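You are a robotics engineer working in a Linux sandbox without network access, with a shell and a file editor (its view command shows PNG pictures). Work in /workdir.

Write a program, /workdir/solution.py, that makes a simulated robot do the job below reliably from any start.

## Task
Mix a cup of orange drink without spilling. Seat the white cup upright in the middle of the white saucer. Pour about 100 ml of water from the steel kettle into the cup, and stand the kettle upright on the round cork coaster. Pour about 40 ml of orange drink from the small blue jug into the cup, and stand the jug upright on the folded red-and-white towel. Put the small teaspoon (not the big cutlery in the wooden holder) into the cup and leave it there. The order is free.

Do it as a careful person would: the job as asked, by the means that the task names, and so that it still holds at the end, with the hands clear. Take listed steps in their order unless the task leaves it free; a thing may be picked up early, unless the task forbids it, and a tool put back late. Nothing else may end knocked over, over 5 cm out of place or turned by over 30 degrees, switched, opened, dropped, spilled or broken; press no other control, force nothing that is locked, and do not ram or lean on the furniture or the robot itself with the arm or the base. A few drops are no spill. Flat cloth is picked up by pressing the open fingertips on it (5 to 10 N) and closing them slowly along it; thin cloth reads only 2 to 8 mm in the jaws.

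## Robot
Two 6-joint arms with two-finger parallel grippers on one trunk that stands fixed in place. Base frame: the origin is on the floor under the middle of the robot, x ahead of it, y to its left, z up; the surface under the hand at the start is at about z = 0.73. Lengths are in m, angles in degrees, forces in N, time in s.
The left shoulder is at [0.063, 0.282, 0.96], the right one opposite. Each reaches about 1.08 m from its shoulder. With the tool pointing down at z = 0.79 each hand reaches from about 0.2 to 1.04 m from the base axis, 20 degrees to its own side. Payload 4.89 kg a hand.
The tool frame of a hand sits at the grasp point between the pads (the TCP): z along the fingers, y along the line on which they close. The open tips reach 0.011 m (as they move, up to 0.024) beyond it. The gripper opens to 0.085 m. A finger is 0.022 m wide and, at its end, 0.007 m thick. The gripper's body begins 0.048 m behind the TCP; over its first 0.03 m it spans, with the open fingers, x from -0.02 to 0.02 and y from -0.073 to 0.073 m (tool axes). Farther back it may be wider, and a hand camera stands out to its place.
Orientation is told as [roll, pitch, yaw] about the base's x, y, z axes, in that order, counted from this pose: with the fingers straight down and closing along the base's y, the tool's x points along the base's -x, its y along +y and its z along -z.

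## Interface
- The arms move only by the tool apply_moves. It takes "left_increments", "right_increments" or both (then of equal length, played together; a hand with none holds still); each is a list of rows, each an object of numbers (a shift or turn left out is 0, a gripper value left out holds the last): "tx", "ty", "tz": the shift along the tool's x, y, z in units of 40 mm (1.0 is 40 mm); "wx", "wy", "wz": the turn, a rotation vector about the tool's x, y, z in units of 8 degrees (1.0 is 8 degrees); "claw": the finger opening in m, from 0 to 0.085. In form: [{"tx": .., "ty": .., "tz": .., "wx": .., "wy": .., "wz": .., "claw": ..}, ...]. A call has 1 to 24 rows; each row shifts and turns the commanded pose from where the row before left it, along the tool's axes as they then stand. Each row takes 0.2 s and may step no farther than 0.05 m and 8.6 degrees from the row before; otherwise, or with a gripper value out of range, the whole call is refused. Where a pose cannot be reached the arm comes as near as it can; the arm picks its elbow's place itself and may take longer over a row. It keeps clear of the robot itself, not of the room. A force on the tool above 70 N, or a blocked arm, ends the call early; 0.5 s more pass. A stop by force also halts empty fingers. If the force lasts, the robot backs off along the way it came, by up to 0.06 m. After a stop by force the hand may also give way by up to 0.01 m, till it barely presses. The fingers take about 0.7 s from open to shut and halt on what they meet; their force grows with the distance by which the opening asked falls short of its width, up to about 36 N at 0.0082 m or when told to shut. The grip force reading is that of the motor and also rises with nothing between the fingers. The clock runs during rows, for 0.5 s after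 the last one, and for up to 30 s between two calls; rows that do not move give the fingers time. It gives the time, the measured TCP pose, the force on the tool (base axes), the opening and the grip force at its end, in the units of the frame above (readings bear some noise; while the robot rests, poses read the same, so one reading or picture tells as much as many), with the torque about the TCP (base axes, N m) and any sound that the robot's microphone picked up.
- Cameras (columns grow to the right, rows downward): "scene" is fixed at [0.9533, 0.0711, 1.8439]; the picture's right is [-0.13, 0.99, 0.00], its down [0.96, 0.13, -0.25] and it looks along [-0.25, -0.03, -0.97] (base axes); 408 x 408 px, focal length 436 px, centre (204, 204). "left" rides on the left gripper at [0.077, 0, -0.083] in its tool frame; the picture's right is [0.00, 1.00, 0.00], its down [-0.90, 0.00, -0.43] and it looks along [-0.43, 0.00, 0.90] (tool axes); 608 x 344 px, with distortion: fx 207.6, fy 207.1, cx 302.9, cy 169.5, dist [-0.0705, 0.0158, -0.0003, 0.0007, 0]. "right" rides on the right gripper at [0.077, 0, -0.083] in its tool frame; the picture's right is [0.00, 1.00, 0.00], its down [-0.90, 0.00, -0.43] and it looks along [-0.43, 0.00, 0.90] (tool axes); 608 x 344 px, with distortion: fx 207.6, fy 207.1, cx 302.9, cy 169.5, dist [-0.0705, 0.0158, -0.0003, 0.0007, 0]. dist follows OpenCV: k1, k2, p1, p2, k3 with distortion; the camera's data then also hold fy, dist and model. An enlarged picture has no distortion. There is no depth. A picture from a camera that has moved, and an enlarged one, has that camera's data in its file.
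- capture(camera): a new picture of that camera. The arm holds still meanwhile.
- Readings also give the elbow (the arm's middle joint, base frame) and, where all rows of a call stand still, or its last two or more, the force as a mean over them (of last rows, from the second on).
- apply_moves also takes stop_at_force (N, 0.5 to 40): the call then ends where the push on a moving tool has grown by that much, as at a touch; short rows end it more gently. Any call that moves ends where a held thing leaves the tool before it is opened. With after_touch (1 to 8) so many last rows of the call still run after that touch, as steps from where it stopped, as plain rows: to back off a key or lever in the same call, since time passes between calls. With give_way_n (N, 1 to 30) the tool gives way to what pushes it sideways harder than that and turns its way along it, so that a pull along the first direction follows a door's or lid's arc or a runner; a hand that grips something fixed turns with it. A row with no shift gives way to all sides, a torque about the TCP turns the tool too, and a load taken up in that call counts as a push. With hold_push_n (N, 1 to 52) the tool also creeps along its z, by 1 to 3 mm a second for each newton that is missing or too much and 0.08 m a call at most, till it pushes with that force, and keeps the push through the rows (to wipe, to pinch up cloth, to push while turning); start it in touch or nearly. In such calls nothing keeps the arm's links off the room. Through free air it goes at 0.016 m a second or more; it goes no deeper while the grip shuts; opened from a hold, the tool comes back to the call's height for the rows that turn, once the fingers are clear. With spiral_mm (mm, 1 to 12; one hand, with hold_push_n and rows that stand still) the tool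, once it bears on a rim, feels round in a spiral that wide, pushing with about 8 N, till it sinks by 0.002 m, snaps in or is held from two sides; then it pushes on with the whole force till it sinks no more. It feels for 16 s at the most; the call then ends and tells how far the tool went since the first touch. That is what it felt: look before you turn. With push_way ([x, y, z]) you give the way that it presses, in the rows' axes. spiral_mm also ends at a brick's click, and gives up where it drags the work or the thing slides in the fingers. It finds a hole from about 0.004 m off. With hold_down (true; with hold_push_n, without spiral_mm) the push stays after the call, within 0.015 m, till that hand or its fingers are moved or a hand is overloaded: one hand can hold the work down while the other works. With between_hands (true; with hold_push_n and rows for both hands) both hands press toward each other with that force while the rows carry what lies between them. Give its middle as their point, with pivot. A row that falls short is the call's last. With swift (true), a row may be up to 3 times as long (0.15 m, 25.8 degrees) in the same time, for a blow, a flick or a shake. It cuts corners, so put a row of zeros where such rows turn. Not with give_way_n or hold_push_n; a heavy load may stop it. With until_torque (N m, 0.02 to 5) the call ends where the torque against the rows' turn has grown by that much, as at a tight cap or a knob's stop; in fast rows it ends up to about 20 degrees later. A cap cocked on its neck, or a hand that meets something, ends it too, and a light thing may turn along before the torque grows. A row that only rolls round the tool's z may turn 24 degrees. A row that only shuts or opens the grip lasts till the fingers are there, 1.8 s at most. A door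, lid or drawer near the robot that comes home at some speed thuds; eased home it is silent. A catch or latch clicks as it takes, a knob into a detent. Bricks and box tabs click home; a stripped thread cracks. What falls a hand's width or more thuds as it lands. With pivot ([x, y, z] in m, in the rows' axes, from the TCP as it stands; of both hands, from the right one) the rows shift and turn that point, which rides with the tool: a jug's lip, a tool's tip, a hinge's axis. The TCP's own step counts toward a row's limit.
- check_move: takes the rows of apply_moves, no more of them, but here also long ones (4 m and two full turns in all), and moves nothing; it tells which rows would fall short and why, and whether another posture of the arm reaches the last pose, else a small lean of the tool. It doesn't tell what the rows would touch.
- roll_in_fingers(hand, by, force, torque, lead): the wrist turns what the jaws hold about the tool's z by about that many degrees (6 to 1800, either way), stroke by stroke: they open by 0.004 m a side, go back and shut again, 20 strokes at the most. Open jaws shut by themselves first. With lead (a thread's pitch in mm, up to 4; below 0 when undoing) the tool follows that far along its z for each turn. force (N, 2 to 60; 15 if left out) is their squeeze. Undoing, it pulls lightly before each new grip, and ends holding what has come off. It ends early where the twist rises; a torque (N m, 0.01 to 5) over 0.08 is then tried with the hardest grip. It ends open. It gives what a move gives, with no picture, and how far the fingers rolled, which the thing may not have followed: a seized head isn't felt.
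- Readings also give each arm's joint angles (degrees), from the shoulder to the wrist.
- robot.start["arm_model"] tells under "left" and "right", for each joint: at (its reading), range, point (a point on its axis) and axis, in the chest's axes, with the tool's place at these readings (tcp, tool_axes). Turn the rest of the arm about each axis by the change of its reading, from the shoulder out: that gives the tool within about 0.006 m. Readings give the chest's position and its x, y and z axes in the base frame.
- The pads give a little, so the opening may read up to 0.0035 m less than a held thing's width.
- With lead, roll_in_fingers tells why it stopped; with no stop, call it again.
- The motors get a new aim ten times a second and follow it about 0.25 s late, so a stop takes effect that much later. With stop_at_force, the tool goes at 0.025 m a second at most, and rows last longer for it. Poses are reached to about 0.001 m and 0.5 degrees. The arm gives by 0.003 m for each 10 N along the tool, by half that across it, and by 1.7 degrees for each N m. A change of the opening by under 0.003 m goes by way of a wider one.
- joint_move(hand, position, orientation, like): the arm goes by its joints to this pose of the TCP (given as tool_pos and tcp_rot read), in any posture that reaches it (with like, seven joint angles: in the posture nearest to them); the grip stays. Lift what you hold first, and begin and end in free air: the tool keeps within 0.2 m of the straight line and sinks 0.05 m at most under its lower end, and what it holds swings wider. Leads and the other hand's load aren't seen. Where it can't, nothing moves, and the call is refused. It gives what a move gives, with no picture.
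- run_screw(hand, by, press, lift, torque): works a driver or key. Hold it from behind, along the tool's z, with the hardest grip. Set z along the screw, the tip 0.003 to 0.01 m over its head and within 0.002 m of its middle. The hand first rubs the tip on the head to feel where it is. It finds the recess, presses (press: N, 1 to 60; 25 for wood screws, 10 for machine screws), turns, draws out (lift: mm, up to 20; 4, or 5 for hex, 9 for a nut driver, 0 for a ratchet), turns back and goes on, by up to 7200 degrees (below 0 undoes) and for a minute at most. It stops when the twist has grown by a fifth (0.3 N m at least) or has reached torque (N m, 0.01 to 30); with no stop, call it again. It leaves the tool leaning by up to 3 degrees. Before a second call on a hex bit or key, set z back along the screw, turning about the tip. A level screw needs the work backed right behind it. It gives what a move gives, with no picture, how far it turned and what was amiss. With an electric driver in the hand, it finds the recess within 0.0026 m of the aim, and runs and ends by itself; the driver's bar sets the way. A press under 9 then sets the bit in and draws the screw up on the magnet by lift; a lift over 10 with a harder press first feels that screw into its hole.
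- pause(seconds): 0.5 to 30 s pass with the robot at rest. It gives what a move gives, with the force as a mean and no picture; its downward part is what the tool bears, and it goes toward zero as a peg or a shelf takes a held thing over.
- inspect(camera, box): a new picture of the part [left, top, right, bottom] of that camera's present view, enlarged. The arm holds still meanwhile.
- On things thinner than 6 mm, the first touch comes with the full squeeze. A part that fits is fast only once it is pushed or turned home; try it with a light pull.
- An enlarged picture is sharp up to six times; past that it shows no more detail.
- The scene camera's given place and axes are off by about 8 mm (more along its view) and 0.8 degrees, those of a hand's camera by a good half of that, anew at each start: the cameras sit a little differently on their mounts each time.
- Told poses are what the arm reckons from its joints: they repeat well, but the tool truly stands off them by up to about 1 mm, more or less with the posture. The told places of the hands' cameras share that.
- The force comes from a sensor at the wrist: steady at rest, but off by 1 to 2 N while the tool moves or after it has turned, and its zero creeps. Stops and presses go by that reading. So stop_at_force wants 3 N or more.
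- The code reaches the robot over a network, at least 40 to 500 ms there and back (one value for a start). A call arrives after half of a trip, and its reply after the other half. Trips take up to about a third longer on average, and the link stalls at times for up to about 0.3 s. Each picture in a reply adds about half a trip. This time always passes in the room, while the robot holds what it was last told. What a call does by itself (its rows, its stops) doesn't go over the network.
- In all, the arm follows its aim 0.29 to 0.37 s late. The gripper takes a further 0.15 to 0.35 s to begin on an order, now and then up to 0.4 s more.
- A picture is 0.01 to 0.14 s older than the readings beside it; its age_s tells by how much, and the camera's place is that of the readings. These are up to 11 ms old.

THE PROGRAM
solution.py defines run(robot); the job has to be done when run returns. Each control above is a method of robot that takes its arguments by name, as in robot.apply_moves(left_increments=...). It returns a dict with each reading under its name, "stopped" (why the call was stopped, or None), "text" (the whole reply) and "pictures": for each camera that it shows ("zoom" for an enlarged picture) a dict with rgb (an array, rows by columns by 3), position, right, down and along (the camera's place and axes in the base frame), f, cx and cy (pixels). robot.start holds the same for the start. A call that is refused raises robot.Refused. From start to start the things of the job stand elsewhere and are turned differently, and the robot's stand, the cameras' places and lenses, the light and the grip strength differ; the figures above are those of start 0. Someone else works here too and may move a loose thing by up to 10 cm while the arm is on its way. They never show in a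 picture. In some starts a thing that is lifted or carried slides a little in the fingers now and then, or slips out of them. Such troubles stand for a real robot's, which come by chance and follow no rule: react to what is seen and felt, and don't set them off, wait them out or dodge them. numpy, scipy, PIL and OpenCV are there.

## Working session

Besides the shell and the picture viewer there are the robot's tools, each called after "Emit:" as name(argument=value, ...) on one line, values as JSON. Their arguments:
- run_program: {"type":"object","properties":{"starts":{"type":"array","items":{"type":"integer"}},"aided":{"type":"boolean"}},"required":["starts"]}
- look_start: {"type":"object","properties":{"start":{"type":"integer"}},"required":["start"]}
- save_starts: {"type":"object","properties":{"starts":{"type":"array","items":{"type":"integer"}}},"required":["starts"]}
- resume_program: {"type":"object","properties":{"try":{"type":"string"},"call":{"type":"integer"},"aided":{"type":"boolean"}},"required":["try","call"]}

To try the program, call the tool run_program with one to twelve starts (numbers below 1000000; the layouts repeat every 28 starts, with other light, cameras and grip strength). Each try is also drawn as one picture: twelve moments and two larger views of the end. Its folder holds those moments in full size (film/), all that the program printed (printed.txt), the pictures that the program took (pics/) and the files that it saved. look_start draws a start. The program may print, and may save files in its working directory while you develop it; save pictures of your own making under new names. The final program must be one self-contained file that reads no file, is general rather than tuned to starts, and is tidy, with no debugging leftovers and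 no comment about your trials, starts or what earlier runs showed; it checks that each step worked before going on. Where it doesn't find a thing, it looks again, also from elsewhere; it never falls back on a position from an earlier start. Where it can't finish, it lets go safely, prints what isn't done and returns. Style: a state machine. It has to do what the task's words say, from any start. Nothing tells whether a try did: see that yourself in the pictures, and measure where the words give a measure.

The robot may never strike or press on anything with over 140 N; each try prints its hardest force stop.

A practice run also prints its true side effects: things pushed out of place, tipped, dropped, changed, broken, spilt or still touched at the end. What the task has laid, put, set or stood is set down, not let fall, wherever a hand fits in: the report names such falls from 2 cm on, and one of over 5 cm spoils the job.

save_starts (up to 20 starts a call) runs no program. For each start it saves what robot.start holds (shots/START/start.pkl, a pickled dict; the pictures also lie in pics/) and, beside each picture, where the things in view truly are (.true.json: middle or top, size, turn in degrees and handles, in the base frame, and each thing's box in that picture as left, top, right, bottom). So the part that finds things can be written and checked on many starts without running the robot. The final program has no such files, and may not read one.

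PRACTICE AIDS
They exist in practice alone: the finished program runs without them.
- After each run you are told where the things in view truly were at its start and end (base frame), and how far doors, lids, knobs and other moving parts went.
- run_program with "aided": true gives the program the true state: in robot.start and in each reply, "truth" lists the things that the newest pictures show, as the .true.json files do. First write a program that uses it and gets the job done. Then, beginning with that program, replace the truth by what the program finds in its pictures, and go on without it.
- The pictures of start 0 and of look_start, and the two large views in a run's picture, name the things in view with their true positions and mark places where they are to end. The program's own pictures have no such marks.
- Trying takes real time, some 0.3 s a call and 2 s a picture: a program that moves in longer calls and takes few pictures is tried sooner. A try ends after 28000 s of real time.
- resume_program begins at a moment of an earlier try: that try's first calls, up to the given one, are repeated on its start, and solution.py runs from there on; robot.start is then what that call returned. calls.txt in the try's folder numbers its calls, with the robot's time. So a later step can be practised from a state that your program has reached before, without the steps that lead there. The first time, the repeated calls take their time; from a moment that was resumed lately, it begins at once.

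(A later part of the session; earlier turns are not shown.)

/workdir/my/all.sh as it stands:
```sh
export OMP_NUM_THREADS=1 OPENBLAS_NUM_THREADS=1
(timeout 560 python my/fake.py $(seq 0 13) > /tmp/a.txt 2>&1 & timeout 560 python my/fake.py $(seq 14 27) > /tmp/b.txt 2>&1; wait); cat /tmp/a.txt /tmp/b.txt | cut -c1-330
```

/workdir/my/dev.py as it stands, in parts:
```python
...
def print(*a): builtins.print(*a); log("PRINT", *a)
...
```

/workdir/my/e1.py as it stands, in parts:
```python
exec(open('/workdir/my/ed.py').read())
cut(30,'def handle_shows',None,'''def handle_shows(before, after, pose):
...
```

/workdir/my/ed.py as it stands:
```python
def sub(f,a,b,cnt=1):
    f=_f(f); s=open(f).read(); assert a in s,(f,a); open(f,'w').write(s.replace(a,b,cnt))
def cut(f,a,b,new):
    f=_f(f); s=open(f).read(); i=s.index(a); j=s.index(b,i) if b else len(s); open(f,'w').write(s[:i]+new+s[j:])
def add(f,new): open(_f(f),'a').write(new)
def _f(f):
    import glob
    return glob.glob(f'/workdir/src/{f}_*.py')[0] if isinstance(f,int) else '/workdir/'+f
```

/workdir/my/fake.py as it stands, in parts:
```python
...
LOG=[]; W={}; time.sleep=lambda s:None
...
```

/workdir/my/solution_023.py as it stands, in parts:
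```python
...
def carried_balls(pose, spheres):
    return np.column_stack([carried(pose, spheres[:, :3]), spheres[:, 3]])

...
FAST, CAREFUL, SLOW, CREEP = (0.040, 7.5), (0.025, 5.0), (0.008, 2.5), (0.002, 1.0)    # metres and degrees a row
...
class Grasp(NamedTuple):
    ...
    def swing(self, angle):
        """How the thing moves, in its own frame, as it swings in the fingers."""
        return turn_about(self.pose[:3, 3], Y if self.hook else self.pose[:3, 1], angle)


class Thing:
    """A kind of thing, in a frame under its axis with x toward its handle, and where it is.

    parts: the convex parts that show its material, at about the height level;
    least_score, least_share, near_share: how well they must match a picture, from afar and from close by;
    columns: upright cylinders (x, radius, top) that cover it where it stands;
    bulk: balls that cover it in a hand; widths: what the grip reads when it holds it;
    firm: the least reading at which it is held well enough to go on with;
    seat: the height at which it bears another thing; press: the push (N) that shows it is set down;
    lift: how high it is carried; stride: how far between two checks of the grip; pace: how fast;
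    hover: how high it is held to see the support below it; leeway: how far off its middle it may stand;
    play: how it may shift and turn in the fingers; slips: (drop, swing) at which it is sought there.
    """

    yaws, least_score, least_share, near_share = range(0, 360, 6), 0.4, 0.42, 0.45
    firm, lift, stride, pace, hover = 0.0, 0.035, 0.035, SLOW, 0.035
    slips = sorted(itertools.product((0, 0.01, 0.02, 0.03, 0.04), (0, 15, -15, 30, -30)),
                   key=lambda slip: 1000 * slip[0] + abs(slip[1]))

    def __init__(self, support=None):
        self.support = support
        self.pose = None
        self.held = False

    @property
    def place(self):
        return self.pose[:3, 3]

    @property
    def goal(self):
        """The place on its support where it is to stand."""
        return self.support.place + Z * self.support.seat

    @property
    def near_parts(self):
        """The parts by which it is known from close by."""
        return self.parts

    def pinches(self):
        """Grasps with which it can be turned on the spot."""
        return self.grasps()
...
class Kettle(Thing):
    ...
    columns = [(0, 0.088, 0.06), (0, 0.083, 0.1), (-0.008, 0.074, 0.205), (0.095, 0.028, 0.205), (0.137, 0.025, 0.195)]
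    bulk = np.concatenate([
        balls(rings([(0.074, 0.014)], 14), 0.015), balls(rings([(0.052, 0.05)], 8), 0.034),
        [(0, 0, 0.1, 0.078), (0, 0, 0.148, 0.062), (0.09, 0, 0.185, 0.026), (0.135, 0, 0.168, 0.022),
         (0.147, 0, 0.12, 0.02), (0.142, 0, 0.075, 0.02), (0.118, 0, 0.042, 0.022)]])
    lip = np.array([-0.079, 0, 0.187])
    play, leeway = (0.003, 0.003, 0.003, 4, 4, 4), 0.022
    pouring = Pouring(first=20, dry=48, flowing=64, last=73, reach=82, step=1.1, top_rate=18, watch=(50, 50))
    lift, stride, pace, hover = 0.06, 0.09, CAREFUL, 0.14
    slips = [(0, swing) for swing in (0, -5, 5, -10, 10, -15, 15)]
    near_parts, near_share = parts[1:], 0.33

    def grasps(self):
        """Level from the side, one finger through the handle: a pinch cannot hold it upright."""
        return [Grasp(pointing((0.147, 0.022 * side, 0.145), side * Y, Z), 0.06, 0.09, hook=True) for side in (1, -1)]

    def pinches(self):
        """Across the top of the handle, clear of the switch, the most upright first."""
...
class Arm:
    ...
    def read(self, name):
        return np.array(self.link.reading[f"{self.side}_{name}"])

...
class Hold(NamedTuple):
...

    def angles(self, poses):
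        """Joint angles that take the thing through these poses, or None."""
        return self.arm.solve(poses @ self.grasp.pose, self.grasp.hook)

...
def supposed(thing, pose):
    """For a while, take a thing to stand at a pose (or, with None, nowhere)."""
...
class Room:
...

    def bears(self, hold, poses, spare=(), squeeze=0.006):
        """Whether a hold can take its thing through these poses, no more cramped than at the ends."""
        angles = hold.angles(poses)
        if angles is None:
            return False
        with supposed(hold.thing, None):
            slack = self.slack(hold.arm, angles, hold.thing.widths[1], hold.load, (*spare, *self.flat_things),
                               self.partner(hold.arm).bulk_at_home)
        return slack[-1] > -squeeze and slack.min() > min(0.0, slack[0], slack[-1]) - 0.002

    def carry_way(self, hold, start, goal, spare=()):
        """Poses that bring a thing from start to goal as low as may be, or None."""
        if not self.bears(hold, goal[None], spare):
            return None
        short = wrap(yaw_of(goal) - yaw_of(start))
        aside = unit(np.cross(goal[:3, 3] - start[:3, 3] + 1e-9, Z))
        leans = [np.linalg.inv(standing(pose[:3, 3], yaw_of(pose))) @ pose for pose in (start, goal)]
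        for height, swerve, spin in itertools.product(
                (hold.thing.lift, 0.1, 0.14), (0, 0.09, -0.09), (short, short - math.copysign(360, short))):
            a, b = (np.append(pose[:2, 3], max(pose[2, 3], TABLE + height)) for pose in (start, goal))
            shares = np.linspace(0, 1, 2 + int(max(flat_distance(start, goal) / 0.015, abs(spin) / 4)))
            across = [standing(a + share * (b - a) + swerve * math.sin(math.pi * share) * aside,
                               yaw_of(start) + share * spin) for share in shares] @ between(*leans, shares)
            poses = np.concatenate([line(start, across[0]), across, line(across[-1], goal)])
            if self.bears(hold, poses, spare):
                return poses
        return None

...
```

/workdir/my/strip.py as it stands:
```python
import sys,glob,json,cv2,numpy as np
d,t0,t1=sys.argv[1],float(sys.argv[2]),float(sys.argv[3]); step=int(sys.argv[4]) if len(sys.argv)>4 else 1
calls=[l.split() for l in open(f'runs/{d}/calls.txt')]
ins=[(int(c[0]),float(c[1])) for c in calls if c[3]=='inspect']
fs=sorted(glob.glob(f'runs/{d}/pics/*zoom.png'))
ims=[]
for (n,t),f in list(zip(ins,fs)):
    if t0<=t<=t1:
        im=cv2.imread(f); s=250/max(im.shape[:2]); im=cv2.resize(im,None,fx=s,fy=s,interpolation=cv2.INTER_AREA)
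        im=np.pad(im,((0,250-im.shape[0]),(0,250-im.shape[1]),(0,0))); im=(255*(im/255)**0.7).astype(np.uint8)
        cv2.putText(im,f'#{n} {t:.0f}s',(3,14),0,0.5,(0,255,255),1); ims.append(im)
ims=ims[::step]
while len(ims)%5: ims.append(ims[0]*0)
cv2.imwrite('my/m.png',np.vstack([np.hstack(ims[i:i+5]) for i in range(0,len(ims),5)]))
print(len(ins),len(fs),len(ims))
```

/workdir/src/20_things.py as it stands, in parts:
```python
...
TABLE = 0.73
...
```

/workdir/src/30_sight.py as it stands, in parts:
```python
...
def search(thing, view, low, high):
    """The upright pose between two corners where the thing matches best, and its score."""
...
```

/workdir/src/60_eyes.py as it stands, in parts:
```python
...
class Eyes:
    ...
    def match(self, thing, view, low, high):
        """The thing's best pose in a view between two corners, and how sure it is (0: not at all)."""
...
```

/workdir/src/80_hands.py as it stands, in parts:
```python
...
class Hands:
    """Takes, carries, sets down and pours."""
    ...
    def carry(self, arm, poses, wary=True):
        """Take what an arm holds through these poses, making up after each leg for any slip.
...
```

View /workdir/my/m.png

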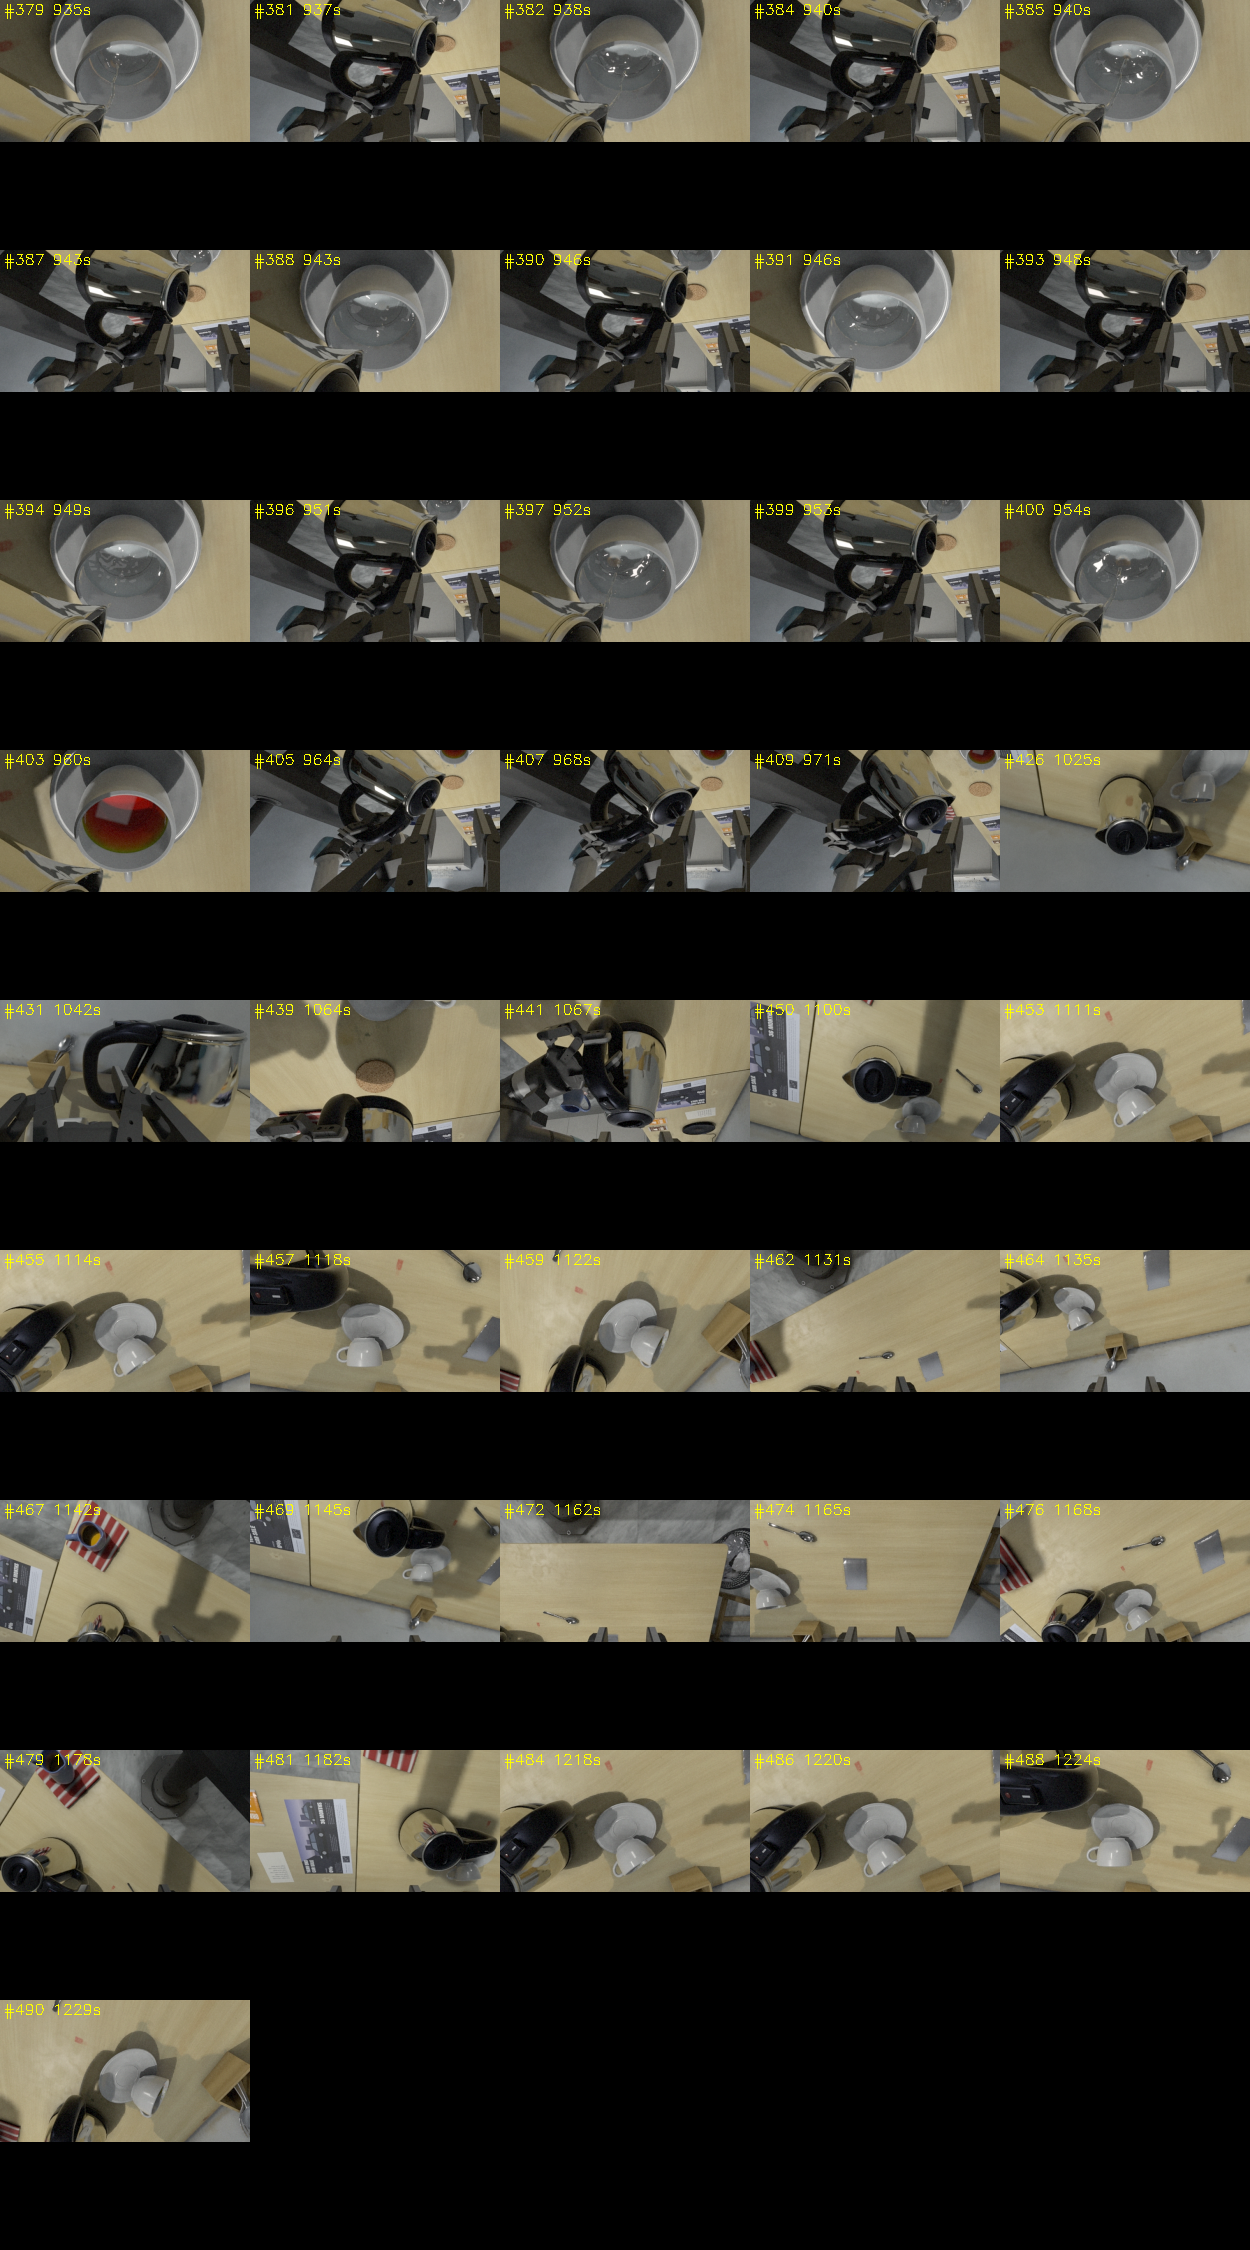

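```bash
cd /workdir && cat > solution.py <<'EOF'
import numpy as np
def run(robot):
    s = robot.start
    for k in ("time_s", "right_tool_pos", "right_tcp_rot", "right_grip_width", "right_ft_force"):
        print(k, s.get(k))
    r = robot.capture(camera="scene")
    for t in r.get("truth") or []:
        if t["name"] in ("cup", "electric kettle", "kettle lid", "saucer"):
            print({k: v for k, v in t.items() if k not in ("box", "size")})
    robot.capture(camera="left")
EOF
for s in 87 93 103 105; do echo "== $s"; tail -n 125 runs/023_start$s/calls.txt | awk '{printf "%s:%.0f%s ",$1,$2,substr($4,1,1)}' | cut -c1-1300; echo; done
```

```text
== 87
294:481i 295:484a 296:484i 297:487a 298:489a 299:490a 300:494a 301:498a 302:499a 303:504a 304:508a 305:512j 306:516a 307:517i 308:523a 309:526a 310:526i 311:529a 312:529i 313:533a 314:536a 315:536i 316:539a 317:539i 318:558a 319:560a 320:560i 321:562a 322:562i 323:565a 324:566i 325:570a 326:574a 327:574i 328:578a 329:578i 330:610a 331:611i 332:617a 333:620j 334:621a 335:625a 336:626i 337:630a 338:632a 339:635a 340:637a 341:639a 342:641a 343:645a 344:645i 345:647a 346:647i 347:649a 348:653a 349:658a 350:660a 351:664a 352:669a 353:672j 354:677a 355:677i 356:683a 357:688a 358:688i 359:691a 360:691i 361:693a 362:696a 363:696i 364:701a 365:702a 366:704a 367:707a 368:708a 369:712a 370:716a 371:719a 372:719i 373:722a 374:722i 375:726a 376:729a 377:729i 378:732a 379:732i 380:748a 381:750a 382:750i 383:752a 384:752i 385:756a 386:756i 387:760a 388:764a 389:764i 390:768a 391:768i 392:797a 393:802a 394:802i 395:806a 396:806i 397:807a 398:809a 399:809i 400:814a 401:815a 402:817a 403:819a 404:822a 405:824a 406:828a 407:829a 408:834a 409:836a 410:836i 411:838a 412:839i 413:844a 414:848a 415:849i 416:853a 417:853i 418:856a 

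== 93
327:710a 328:710i 329:713a 330:713i 331:716a 332:716i 333:720a 334:722a 335:724a 336:726a 337:730a 338:730i 339:732a 340:733i 341:736a 342:741a 343:746a 344:748a 345:753a 346:757a 347:761j 348:764a 349:765i 350:770a 351:774a 352:775i 353:779a 354:779i 355:782a 356:787a 357:787i 358:792a 359:793a 360:795a 361:798a 362:800a 363:804a 364:809a 365:812a 366:812i 367:815a 368:815i 369:819a 370:822a 371:823i 372:825a 373:826i 374:843a 375:845a 376:845i 377:848a 378:848i 379:851a 380:852i 381:856a 382:860a 383:861i 384:864a 385:864i 386:895a 387:900a 388:900i 389:903a 390:904i 391:905a 392:910a 393:910i 394:914a 395:916a 396:918a 397:920a 398:921a 399:926a 400:930a 401:933a 402:933i 403:936a 404:936i 405:940a 406:943a 407:944i 408:946a 409:947i 410:961a 411:963a 412:963i 413:966a 414:966i 415:969a 416:969i 417:974a 418:978a 419:978i 420:982a 421:982i 422:1011a 423:1015a 424:1016i 425:1019a 426:1019i 427:1021a 428:1025a 429:1028a 430:1029i 431:1033a 432:1035a 433:1037a 434:1039a 435:1041a 436:1043a 437:1045a 438:1048a 439:1052a 440:1053a 441:1057a 442:1062a 443:1062i 444:1064a 445:1064i 446:1070a 447:1074a 448:1074i 449:1078a 450:1078i 451:1082a 

== 103
356:663i 357:666a 358:666i 359:669a 360:672a 361:675a 362:676a 363:681a 364:685a 365:687a 366:692a 367:696a 368:700j 369:704a 370:704i 371:711a 372:715j 373:716a 374:720a 375:720i 376:725a 377:727a 378:730a 379:733a 380:735a 381:737a 382:742a 383:742i 384:744a 385:744i 386:748a 387:752a 388:756a 389:758a 390:762a 391:766a 392:769j 393:774a 394:774i 395:779a 396:784a 397:784i 398:788a 399:788i 400:790a 401:792a 402:792i 403:797a 404:798a 405:800a 406:802a 407:806a 408:810a 409:813a 410:813i 411:816a 412:816i 413:820a 414:823a 415:823i 416:826a 417:826i 418:841a 419:843a 420:844i 421:846a 422:846i 423:849a 424:850i 425:854a 426:859a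 427:859i 428:863a 429:863i 430:896a 431:901a 432:901i 433:905a 434:905i 435:906a 436:909a 437:909i 438:913a 439:915a 440:916a 441:918a 442:920a 443:924a 444:929a 445:932a 446:932i 447:934a 448:935i 449:938a 450:942a 451:942i 452:944a 453:945i 454:958a 455:963a 456:963i 457:967a 458:967i 459:969a 460:971a 461:971i 462:976a 463:977a 464:979a 465:982a 466:984a 467:987a 468:991a 469:992a 470:996a 471:1000a 472:1000i 473:1002a 474:1002i 475:1007a 476:1011a 477:1011i 478:1015a 479:1015i 480:1018a 

== 105
281:510i 282:510i 283:511a 284:511i 285:512i 286:513a 287:513i 288:514i 289:515a 290:515i 291:515i 292:517a 293:517i 294:517i 295:518a 296:518i 297:519i 298:520a 299:520i 300:521i 301:522a 302:522i 303:522i 304:524a 305:524i 306:524i 307:525a 308:525i 309:525i 310:526a 311:527i 312:527i 313:529a 314:532p 315:532i 316:534a 317:534i 318:537a 319:537i 320:540a 321:540i 322:543a 323:546a 324:548a 325:551a 326:552i 327:554a 328:556a 329:556i 330:558a 331:558i 332:561a 333:566a 334:570a 335:572a 336:577a 337:580a 338:584j 339:587a 340:587i 341:592a 342:597a 343:597i 344:601a 345:601i 346:604a 347:608a 348:612a 349:612i 350:616a 351:617a 352:619a 353:622a 354:624a 355:626a 356:630a 357:635a 358:638a 359:638i 360:641a 361:641i 362:644a 363:648a 364:648i 365:650a 366:650i 367:669a 368:671a 369:671i 370:674a 371:674i 372:677a 373:677i 374:681a 375:686a 376:686i 377:689a 378:689i 379:721a 380:725a 381:725i 382:729a 383:729i 384:731a 385:736a 386:736i 387:741a 388:742a 389:744a 390:746a 391:748a 392:751a 393:755a 394:757a 395:761a 396:766a 397:766i 398:768a 399:768i 400:774a 401:778a 402:778i 403:782a 404:782i 405:785a 
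```

Emit:
resume_program(try="023_start94", call=412, aided=true)

```text
start 94: the program ran to its end; ended at 981 s after 2 calls; force stops 0; side effects: kettle is still touched; picture: runs/024_start94/film.png
truly, at the start (base frame, m): cup middle [0.669, 0.336, 0.762], turned -102.0 degrees; saucer top [0.801, 0.036, 0.735], turned -134.0 degrees; electric kettle middle [1.016, -0.109, 0.831], turned 89.0 degrees; coaster middle [0.736, -0.179, 0.733], turned 70.0 degrees; milk jug middle [0.604, -0.028, 0.78], turned -131.0 degrees; folded tea towel middle [0.466, -0.321, 0.738], turned 80.0 degrees; teaspoon middle [0.649, 0.158, 0.737], turned 73.0 degrees; silver sachet middle [0.787, 0.348, 0.733]
truly, at the end (base frame, m): cup middle [0.798, 0.024, 0.767], turned -102.0 degrees; electric kettle middle [0.671, 0.034, 0.931], turned 151.0 degrees; coaster middle [0.736, -0.179, 0.733], turned 70.0 degrees; folded tea towel middle [0.466, -0.321, 0.738], turned 80.0 degrees; teaspoon middle [0.649, 0.158, 0.737], turned 73.0 degrees; kettle switch middle [0.66, 0.04, 1.044], turned to -0.0 degrees (shut 0.0, open 14.0); kettle lid middle [0.732, 0.0, 1.002], turned to -0.0 degrees (shut 0.0, open 82.0); saucer middle [0.801, 0.036, 0.741], turned -134.0 degrees; matt spoon middle [1.047, 0.116, 0.805], turned -35.0 degrees; matt spoon middle [1.05, 0.123, 0.802], turned -41.0 degrees; matt fork middle [1.055, 0.114, 0.806], turned -51.0 degrees; wooden cutlery holder middle [1.038, 0.128, 0.776], turned -91.0 degrees; silver sachet middle [0.787, 0.348, 0.733]
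truly, parts that move: kettle lid turns from 0 (shut) to 82 (open) degrees: -0 at the start, -0 to -0 on the way, -0 at the end; kettle switch turns from 0 (shut) to 14 (open) degrees: -0 at the start, -0 to -0 on the way, -0 at the end
time_s 979.8
right_tool_pos [0.6019, 0.0984, 1.0082]
right_tcp_rot [152.1, 82.5, 51.6]
right_grip_width 0.0499
right_ft_force [0.3, 0.0, -11.9]
{'name': 'cup', 'centre': [0.798, 0.024, 0.767], 'yaw': -102.0, 'tilt': 0, 'foot_top_z': [0.735, 0.8]}
{'name': 'saucer', 'top': [0.801, 0.036, 0.735], 'yaw': -134.0}
{'name': 'electric kettle', 'centre': [0.672, 0.034, 0.932], 'yaw': 151.0, 'tilt': 24, 'foot_top_z': [0.789, 1.075], 'handles': [[0.589, 0.079, 0.988]]}
{'name': 'kettle lid', 'centre': [0.732, 0.0, 1.003], 'handles': [[0.736, -0.002, 1.013]], 'moves': 'turns', 'axis': [-0.48, -0.88, 0.0], 'pivot': [0.69, 0.024, 1.025], 'now': -0.0, 'shut_open': [0.0, 82.0]}
{'name': 'saucer', 'centre': [0.801, 0.036, 0.741], 'yaw': -134.0, 'tilt': 0, 'foot_top_z': [0.73, 0.752]}
```

```bash
cd /workdir && cp my/solution_023.py solution.py && cp -r src my/src_023 && cat > my/e2.py <<'EOF'
exec(open('/workdir/my/ed.py').read())
sub(40,'''    def angles(self, poses):
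        """Joint angles that take the thing through these poses, or None."""
''','''    @property
    def sagging_load(self):
        """The load, and where it would hang if it sagged as far as it may between two checks."""
        sagged = carried_balls(np.linalg.inv(self.grasp.pose) @ self.grasp.swing(-self.thing.sag), self.thing.bulk)
        return np.concatenate([self.load, sagged]) if self.thing.sag else self.load

    def angles(self, poses):
        """Joint angles that take the thing through these poses, or None."""
''')
sub(50,'''    def bears(self, hold, poses, spare=(), squeeze=0.006):''','''    def bears(self, hold, poses, spare=(), squeeze=0.006, sagging=False):''')
sub(50,'''        with supposed(hold.thing, None):
            slack = self.slack(hold.arm, angles, hold.thing.widths[1], hold.load, (*spare, *self.flat_things),
''','''        load = hold.sagging_load if sagging else hold.load
        with supposed(hold.thing, None):
            slack = self.slack(hold.arm, angles, hold.thing.widths[1], load, (*spare, *self.flat_things),
''')
sub(50,"(hold.thing.lift, 0.1, 0.14), (0, 0.09, -0.09)","(hold.thing.lift, *hold.thing.higher), (0, 0.09, -0.09)")
sub(50,"            if self.bears(hold, poses, spare):","            if self.bears(hold, poses, spare, sagging=True):")
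sub(20,"    lift: how high it is carried; stride: how far between two checks of the grip; pace: how fast;\n",
       "    lift: how high it is carried, and higher: how high over things; pace: how fast;\n    stride: how far between two checks of the grip; sag: how far it may tip forward meanwhile;\n")
sub(20,"    firm, lift, stride, pace, hover = 0.0, 0.035, 0.035, SLOW, 0.035\n","    firm, lift, higher, pace, stride, sag, hover = 0.0, 0.035, (0.1, 0.14), SLOW, 0.035, 0, 0.035\n")
sub(20,"    lift, stride, pace, hover = 0.06, 0.09, CAREFUL, 0.14\n","    lift, higher, pace, stride, sag, hover = 0.06, (0.1, 0.14, 0.18), CAREFUL, 0.09, 18, 0.14\n")
EOF
python my/e2.py && grep -n "solution\|src/" my/fake.py | head -5; wc -l my/fake.py; cat my/fake.py | cut -c1-220
```

```text
3:src=''.join(open(f).read() for f in sorted(glob.glob('/workdir/src/*.py')))
99 my/fake.py
"""Offline kinematic dry run of the job with true poses."""
import sys,pickle,glob,time,json,os
src=''.join(open(f).read() for f in sorted(glob.glob('/workdir/src/*.py')))
open('/tmp/sol_fake.py','w').write(src)
exec(compile(src,'/tmp/sol_fake.py','exec'))
TN={'cup':('cup',0.015),'saucer':('saucer',0),'coaster':('coaster',0),'towel':('folded tea towel',0),'jug':('milk jug',0.0198),'kettle':('electric kettle',0.0365),'teaspoon':('teaspoon',0)}
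def layout(n):
    tr={}
    for f in glob.glob(f'/workdir/shots/{n}/pics/*.true.json'):
        for t in json.load(open(f))['things']: tr[t['name']]=t
    out={}
    for k,(nm,o) in TN.items():
        if nm not in tr: return None
        t=tr[nm]; c=np.array(t.get('centre',t.get('top')))-o*heading(t['yaw']); c[2]=TABLE; out[k]=standing(c,t['yaw'])
    return out
class FakeRobot:
    Refused=KeyError
    def __init__(s,n): s.start=pickle.load(open(f'/workdir/shots/{n}/start.pkl','rb'))
    def pause(s,**k): return {}
def setq(arm,q):
    r=arm.link.reading; P=arm.frames(q[None])[4][0]
    r[arm.side+'_joint angles']=np.insert(q,2,0); r[arm.side+'_tool_pos']=P[:3,3]
    r[arm.side+'_tcp_rot']=Rotation.from_matrix(P[:3,:3]@TOOL_DOWN).as_euler('xyz',degrees=True)
LOG=[]; W={}; time.sleep=lambda s:None
import random
SLIP=float(os.environ.get('SLIP',0)); ERR=float(os.environ.get('ERR',0))
def follow(arm,path,pace=FAST,touch=None):
    lim=arm.limits.copy(); arm.limits=lim+[-3,3]
    q=arm.solve(path,arm.flipped); arm.limits=lim
    if q is None:
        import traceback; raise Trouble('FAKE unreachable '+'>'.join(f.name for f in traceback.extract_stack()[-5:-1]))
    d,a=apart(path[:-1],path[1:]); arm.link.reading['time_s']+=0.2*np.maximum(d/(min(pace[0],0.005) if touch else pace[0]),a/pace[1]).sum()+1.3
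    hit=False
    if touch and arm.hold and pace is CREEP and not isinstance(arm.hold.thing,Spoon): q=arm.solve(raised(path[-1],0.014)[None],arm.flipped); hit=True
    setq(arm,q[-1]); W['calls']+=1
    if arm.hold:
        _,th,g=arm.hold; th.pose=arm.pose@np.linalg.inv(g.pose); r=arm.link.reading; k=arm.side+'_grip_width'
        if g.hook and not hit:
            r[k]=0.0285+0.5*(r[k]-0.0285)+0.5*W['sag']/1400*np.clip((55-tilt_of(th.pose))/35,0,1)
            if W['err'] is not None: th.pose=th.pose@turn_about(g.pose[:3,3],Z,W['err'][0])@turn_about(g.pose[:3,3],X,W['err'][1]); W['err']=None
        if th.name=='jug' and not hit and random.random()<SLIP and r[k]>0.063: r[k]-=random.choice((0.002,0.004,0.006)); LOG.append(f'slip{r[k]*1000:.0f}')
        th.pose=th.pose@th.gives(g,arm.held_width,arm.opening); arm.keep(arm.hold)
        W['true'][th.name]=th.pose
        if hasattr(th,'lip'): W['tilt'][th.name]=max(W['tilt'].get(th.name,0),tilt_of(th.pose))
    return hit
def grip(arm,o):
    e=W['job'].hands.engaged
    if o>0: arm.link.reading[arm.side+'_grip_width']=o
    elif not arm.hold:
        arm.link.reading[arm.side+'_grip_width']={'jug':0.0717,'kettle':0.0285}.get(e.thing.name,0.006)
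        W['err']=(random.choice((-1,1))*ERR,random.choice((-1,1))*ERR/2); W['sag']=random.uniform(6,20)
_lg=Hands.let_go
def lg(s):
    th=s.engaged.thing
    if th.name!='teaspoon': W['true'][th.name]=standing(th.place,yaw_of(th.pose))
    _lg(s)
Hands.let_go=lg
_pd=Hands.put_down
def pd(s,*a): LOG.append('PUTDOWN'); _pd(s,*a)
Hands.put_down=pd
def switch(arm): setq(arm,arm.solve((arm.home if arm.flipped else arm.flipped_home)[None],not arm.flipped)[0])
Arm.follow,Arm.grip,Arm.switch_wrist=follow,grip,switch
def snap(s,arm,t,h): W['pics']+=1; s.link.reading['time_s']+=0.8
Eyes.snap=snap
WALLERR=float(os.environ.get('WALLERR',0))
Eyes.match=lambda s,th,v,lo,hi:(W['true'][th.name],1.0)
far_edge=lambda v: W['wall']-WALLERR
def fit(th,v,p,*a,**k): return W['true'][th.name],np.eye(4),1.0
def handle_shows(a,b,p): return True
_snap0=None
def fit_rim(v,p,s): return W['true']['cup'],1.0
def liquid_volume(v,p,l): return max(0,W['tilt'].get('jug',0)-58)*4.5+max(0,W['tilt'].get('kettle',0)-64)*25
_take=Hands.take
def take(s,h):
    g=h.grasp.pose; LOG.append(f"{h.thing.name} {h.arm.side[0]}"+(f" y{wrap(yaw_of(h.thing.pose)):.0f} "+','.join(f'{v*10:.0f}' for v in g[:3,2])+(' TOP' if h.thing.name=='kettle' and g[0,3]<0.11 else '') if h.thing.name
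Hands.take=take
_dose=Hands.dose
def dose(s,arm,az,v):
    w=s.room.partner(arm); e=(w.pose@CAMERA_MOUNT)[:3,3]-s.planner.cup.place
    LOG.append(f"az{wrap(az):.0f} eye{wrap(bearing(e)-az):.0f}/{math.degrees(math.acos(unit(e)[2])):.0f}/{e[2]:.2f}"); return _dose(s,arm,az,v)
Hands.dose=dose
_lp=Planner.landing_post
def lp(s,h,w):
    p=_lp(s,h,w)
    if p[0]<=0: LOG.append('NOPOST')
    return p
Planner.landing_post=lp
import builtins
def print(*a):
    if 'holds' not in a[0]: LOG.append('!! '+' '.join(map(str,a)))
def dry(n,true=None,wall=None):
    true=dict(true or layout(n)); wall=wall or WALLS[n%28][0]
    true.setdefault('cutlery holder',standing((wall-0.055,WALLS[n%28][1],TABLE),0))
    random.seed(n); LOG.clear(); W.update(true=true,tilt={},pics=0,calls=0,wall=wall)
    W['job']=j=Job(FakeRobot(n)); t=time.time(); j.run()
    return f"{n}: cpu {time.time()-t:.0f} sim {j.link.time:.0f} pics {W['pics']} calls {W['calls']} | "+'; '.join(f'{k}'+(f' x{len(list(g))}' if k[0]=='!' else '') for k,g in itertools.groupby(l for l in LOG if 'Not done
WALLS=pickle.load(open('/workdir/my/walls.pkl','rb')) if os.path.exists('/workdir/my/walls.pkl') else None
if __name__=='__main__':
    for n in map(int,sys.argv[1:]): builtins.print(dry(n),flush=True)
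```

```bash
cd /workdir && python my/strip.py 023_start91 700 830; awk '$2>690 {printf "%s:%d%s ",$1,$2,substr($4,1,1)}' runs/023_start91/calls.txt; echo; awk '$2>85 && $2<480 {printf "%s:%d%s ",$1,$2,substr($4,1,1)}' runs/023_start94/calls.txt
```

```text
180 180 20
365:690a 366:692a 367:695a 368:697a 369:699a 370:701a 371:705a 372:707a 373:711a 374:715a 375:715i 376:717a 377:718i 378:724a 379:727a 380:727i 381:729a 382:730i 383:733a 384:737a 385:737i 386:739a 387:740i 388:753a 389:758a 390:758i 391:761a 392:763a 393:763i 394:767a 395:769a 396:771a 397:771i 398:776a 399:776i 400:783a 401:784i 402:785a 403:786i 404:794a 405:795i 406:799a 407:800a 408:804a 409:806a 410:806i 411:809a 412:809i 413:815a 414:819a 415:819i 416:823a 417:824i 418:828a 
30:87a 31:90a 32:91i 33:93a 34:98a 35:98i 36:102a 37:104a 38:107a 39:107i 40:110a 41:110i 42:113a 43:113i 44:116a 45:116i 46:119a 47:119i 48:121a 49:122i 50:124a 51:125i 52:127a 53:127i 54:130a 55:130i 56:133a 57:133i 58:136a 59:136i 60:139a 61:139i 62:146a 63:146i 64:155a 65:156i 66:160a 67:162a 68:162i 69:170a 70:171i 71:173a 72:175a 73:179a 74:182a 75:186a 76:186i 77:189a 78:189i 79:193a 80:197a 81:197i 82:200a 83:200i 84:219a 85:221a 86:222i 87:224a 88:225i 89:228a 90:229i 91:233a 92:238a 93:238i 94:242a 95:242i 96:275a 97:280a 98:281i 99:283a 100:288a 101:289i 102:292a 103:294a 104:297a 105:297i 106:303a 107:303i 108:311a 109:312i 110:316a 111:318a 112:318i 113:322a 114:322i 115:328a 116:330a 117:334a 118:338a 119:341a 120:341i 121:344a 122:344i 123:348a 124:352a 125:352i 126:355a 127:355i 128:377a 129:380a 130:380i 131:383a 132:383i 133:386a 134:387i 135:391a 136:396a 137:396i 138:400a 139:400i 140:433a 141:438a 142:439i 143:442a 144:447a 145:447i 146:451a 147:453a 148:455a 149:456i 150:463a 151:463i 152:467a 153:468i 154:470a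 155:470i 156:474a 157:475i 158:479a 
```

View /workdir/my/m.png

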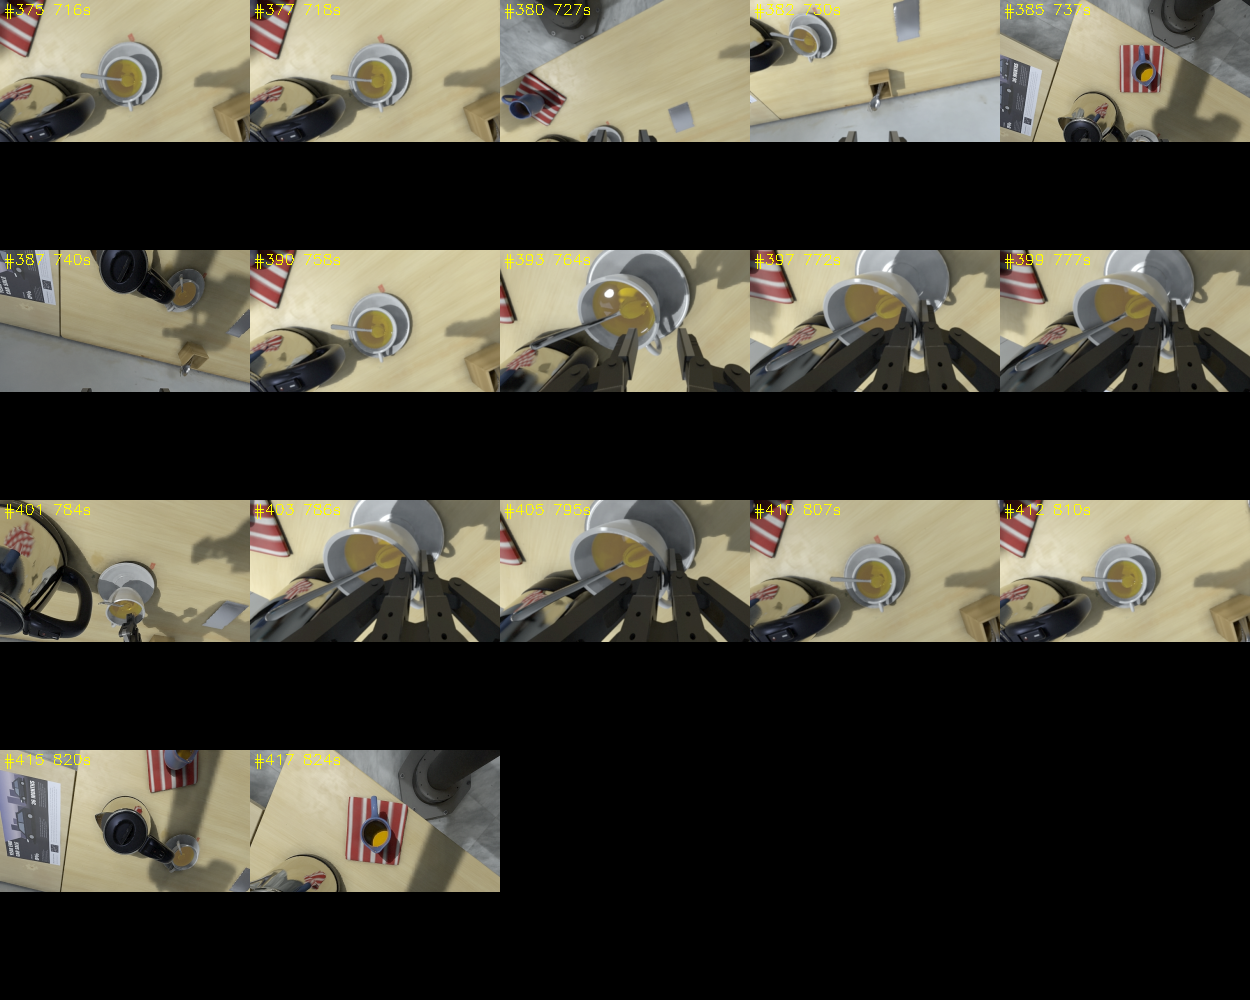

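```bash
cd /workdir && python - <<'EOF'
s=open('my/fake.py').read()
s=s.replace("_dose=Hands.dose","_carry=Hands.carry\ndef carry(s,arm,poses,**k):\n    if arm.hold.grasp.hook and np.linalg.norm(poses[0,:2,3]-poses[-1,:2,3])>0.03: LOG.append(f'h{(poses[:,2,3].max()-TABLE)*100:.0f}')\n    return _carry(s,arm,poses,**k)\nHands.carry=carry\n_dose=Hands.dose",1)
open('my/fake.py','w').write(s)
EOF
(WALLERR=0.008 ERR=3 bash my/all.sh > /tmp/dry.txt 2>&1 &) ; sed -i 's/(0,250-im.shape\[0\])/(0,145-min(145,im.shape[0]))/; s/im=np.pad(im,/im=np.pad(im[:145],/' my/strip.py; python my/strip.py 023_start91 560 716; cp my/m.png my/m1.png; python my/strip.py 023_start94 136 176; cp my/m.png my/m2.png; python my/strip.py 023_start94 280 332; python -c "
import cv2,numpy as np
a,b,c=[cv2.imread('my/'+f) for f in ('m1.png','m2.png','m.png')]
cv2.imwrite('my/m.png',np.vstack([a[-145*4:],b,c]))"
```

```text
180 180 10
326 326 10
326 326 10
```

View /workdir/my/m.png

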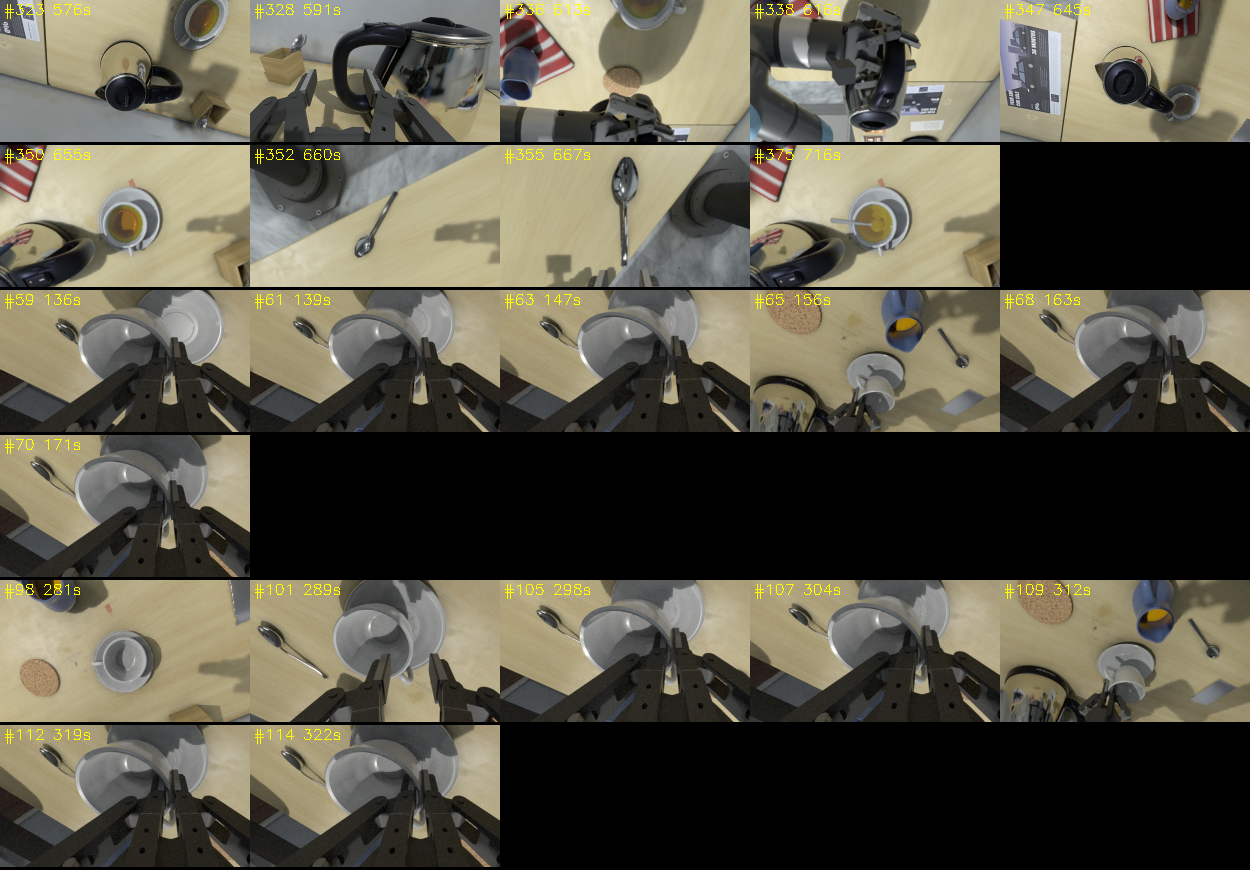

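```bash
cd /workdir && awk '$2>150 && $2<580 && $4!="inspect" {printf "%s:%d%s ",$1,$2,substr($4,1,1)}' runs/023_start91/calls.txt | tail -c 420; echo; python my/strip.py 023_start91 160 215; cp my/m.png my/m1.png; python my/strip.py 023_start91 500 580; python -c "
import cv2,numpy as np
a,c=[cv2.imread('my/'+f) for f in ('m1.png','m.png')]
cv2.imwrite('my/m.png',cv2.resize(np.vstack([a[:145*2],c[-145*2:]]),None,fx=1.2,fy=1.2))"; cat /tmp/a.txt /tmp/b.txt | cut -c1-210
```

```text
:450a 229:453a 232:456a 235:458a 238:461a 241:464a 244:466a 247:468a 250:471a 253:473a 256:475a 259:477a 262:479a 265:481a 268:483a 271:484a 274:486a 277:489a 280:492a 283:494a 286:496a 289:498a 292:500a 295:504a 296:507p 298:510a 300:513a 302:517a 304:521a 305:523a 306:525a 307:527a 308:529a 309:531a 310:533a 311:535a 312:536a 313:542a 314:543a 315:547a 316:550a 317:555a 318:557a 319:562a 320:567a 321:570j 322:575a 
180 180 10
180 180 10
0: cpu 8 sim 621 pics 178 calls 181 | cup l; jug l y82 -3,-0,-10; az-96 eye-24/44/0.40; kettle r y-12 5,2,-8 TOP; kettle r y-57 0,10,0; h8; az96 eye54/36/0.39; h15; teaspoon l
14: cpu 10 sim 562 pics 159 calls 165 | cup l; jug l y-93 -3,-0,-10; az-60 eye-60/29/0.49; kettle r y125 -0,-10,-0; h8; az0 eye60/28/0.36; h15; teaspoon l
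```

View /workdir/my/m.png

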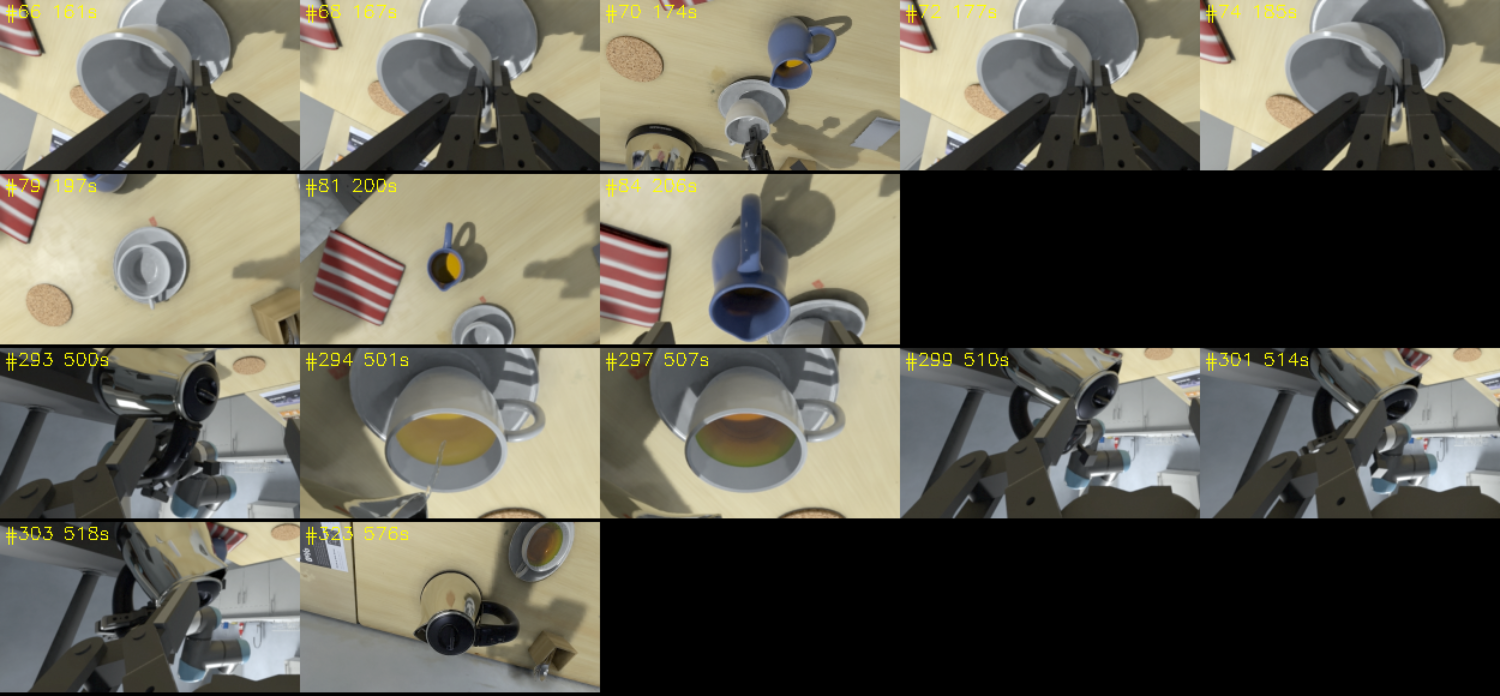

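```bash
cd /workdir && python - <<'EOF'
import glob,re,numpy as np
out=[]
for d in sorted(glob.glob('runs/02[012]_*')):
    st=None;cup=None;res={}
    for l in open(d+'/log.txt'):
        m=re.match(r'\s*[\d.]+ #(\d+) (\w+) (.*)',l)
        if not m: continue
        if '=====' in m[3]: st=m[2]
        k=re.search(r' (cup|saucer) \[([^\]]*)\]',m[3])
        if m[2]=='spot' and k:
            p=np.array(k[2].split(),float)
            if k[1]=='cup': cup=(m[1],p)
            elif cup and cup[0]==m[1] and np.linalg.norm((p-cup[1])[:2])<0.04: res.setdefault(st,[]).append(f"{1000*np.linalg.norm((p-cup[1])[:2]):.0f}")
    out.append(','.join(res.get('seat_cup',[]))+'>'+','.join(res.get('verify',[])))
print(' '.join(out))
EOF
python my/strip.py 023_start93 785 930; cp my/m.png my/m1.png; python my/strip.py 023_start105 600 740;  cp my/m.png my/m2.png; python my/strip.py 023_start87 690 812; python - <<'EOF'
import cv2,numpy as np
def tiles(f):
    a=cv2.imread('/workdir/my/'+f); return [a[y:y+145,x:x+250] for y in range(0,len(a),145) for x in range(0,1250,250) if a[y:y+145,x:x+250].any()]
rows=[]
for f in ('m1.png','m2.png','m.png'):
    t=tiles(f); rows.append(np.hstack([t[0],t[1],t[-3],t[-2],t[-1]]))
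cv2.imwrite('/workdir/my/m.png',cv2.resize(np.vstack(rows),None,fx=1.2,fy=1.2))
EOF
```

```text
2>2 > 2>0 4>4 4> 4>3 3>4 0> 4>5 2>3 3>3 3>2 2>2 3>4 0>1 1> 2>1 4>3 1> 2>2 10,2>1 3>3 1>1 1>2 3>2 6>6 2>2 4>4 2>1 2>3 5>5 1>3 1>2 3>2 1>1 1>1
192 192 15
181 181 15
183 183 15
```

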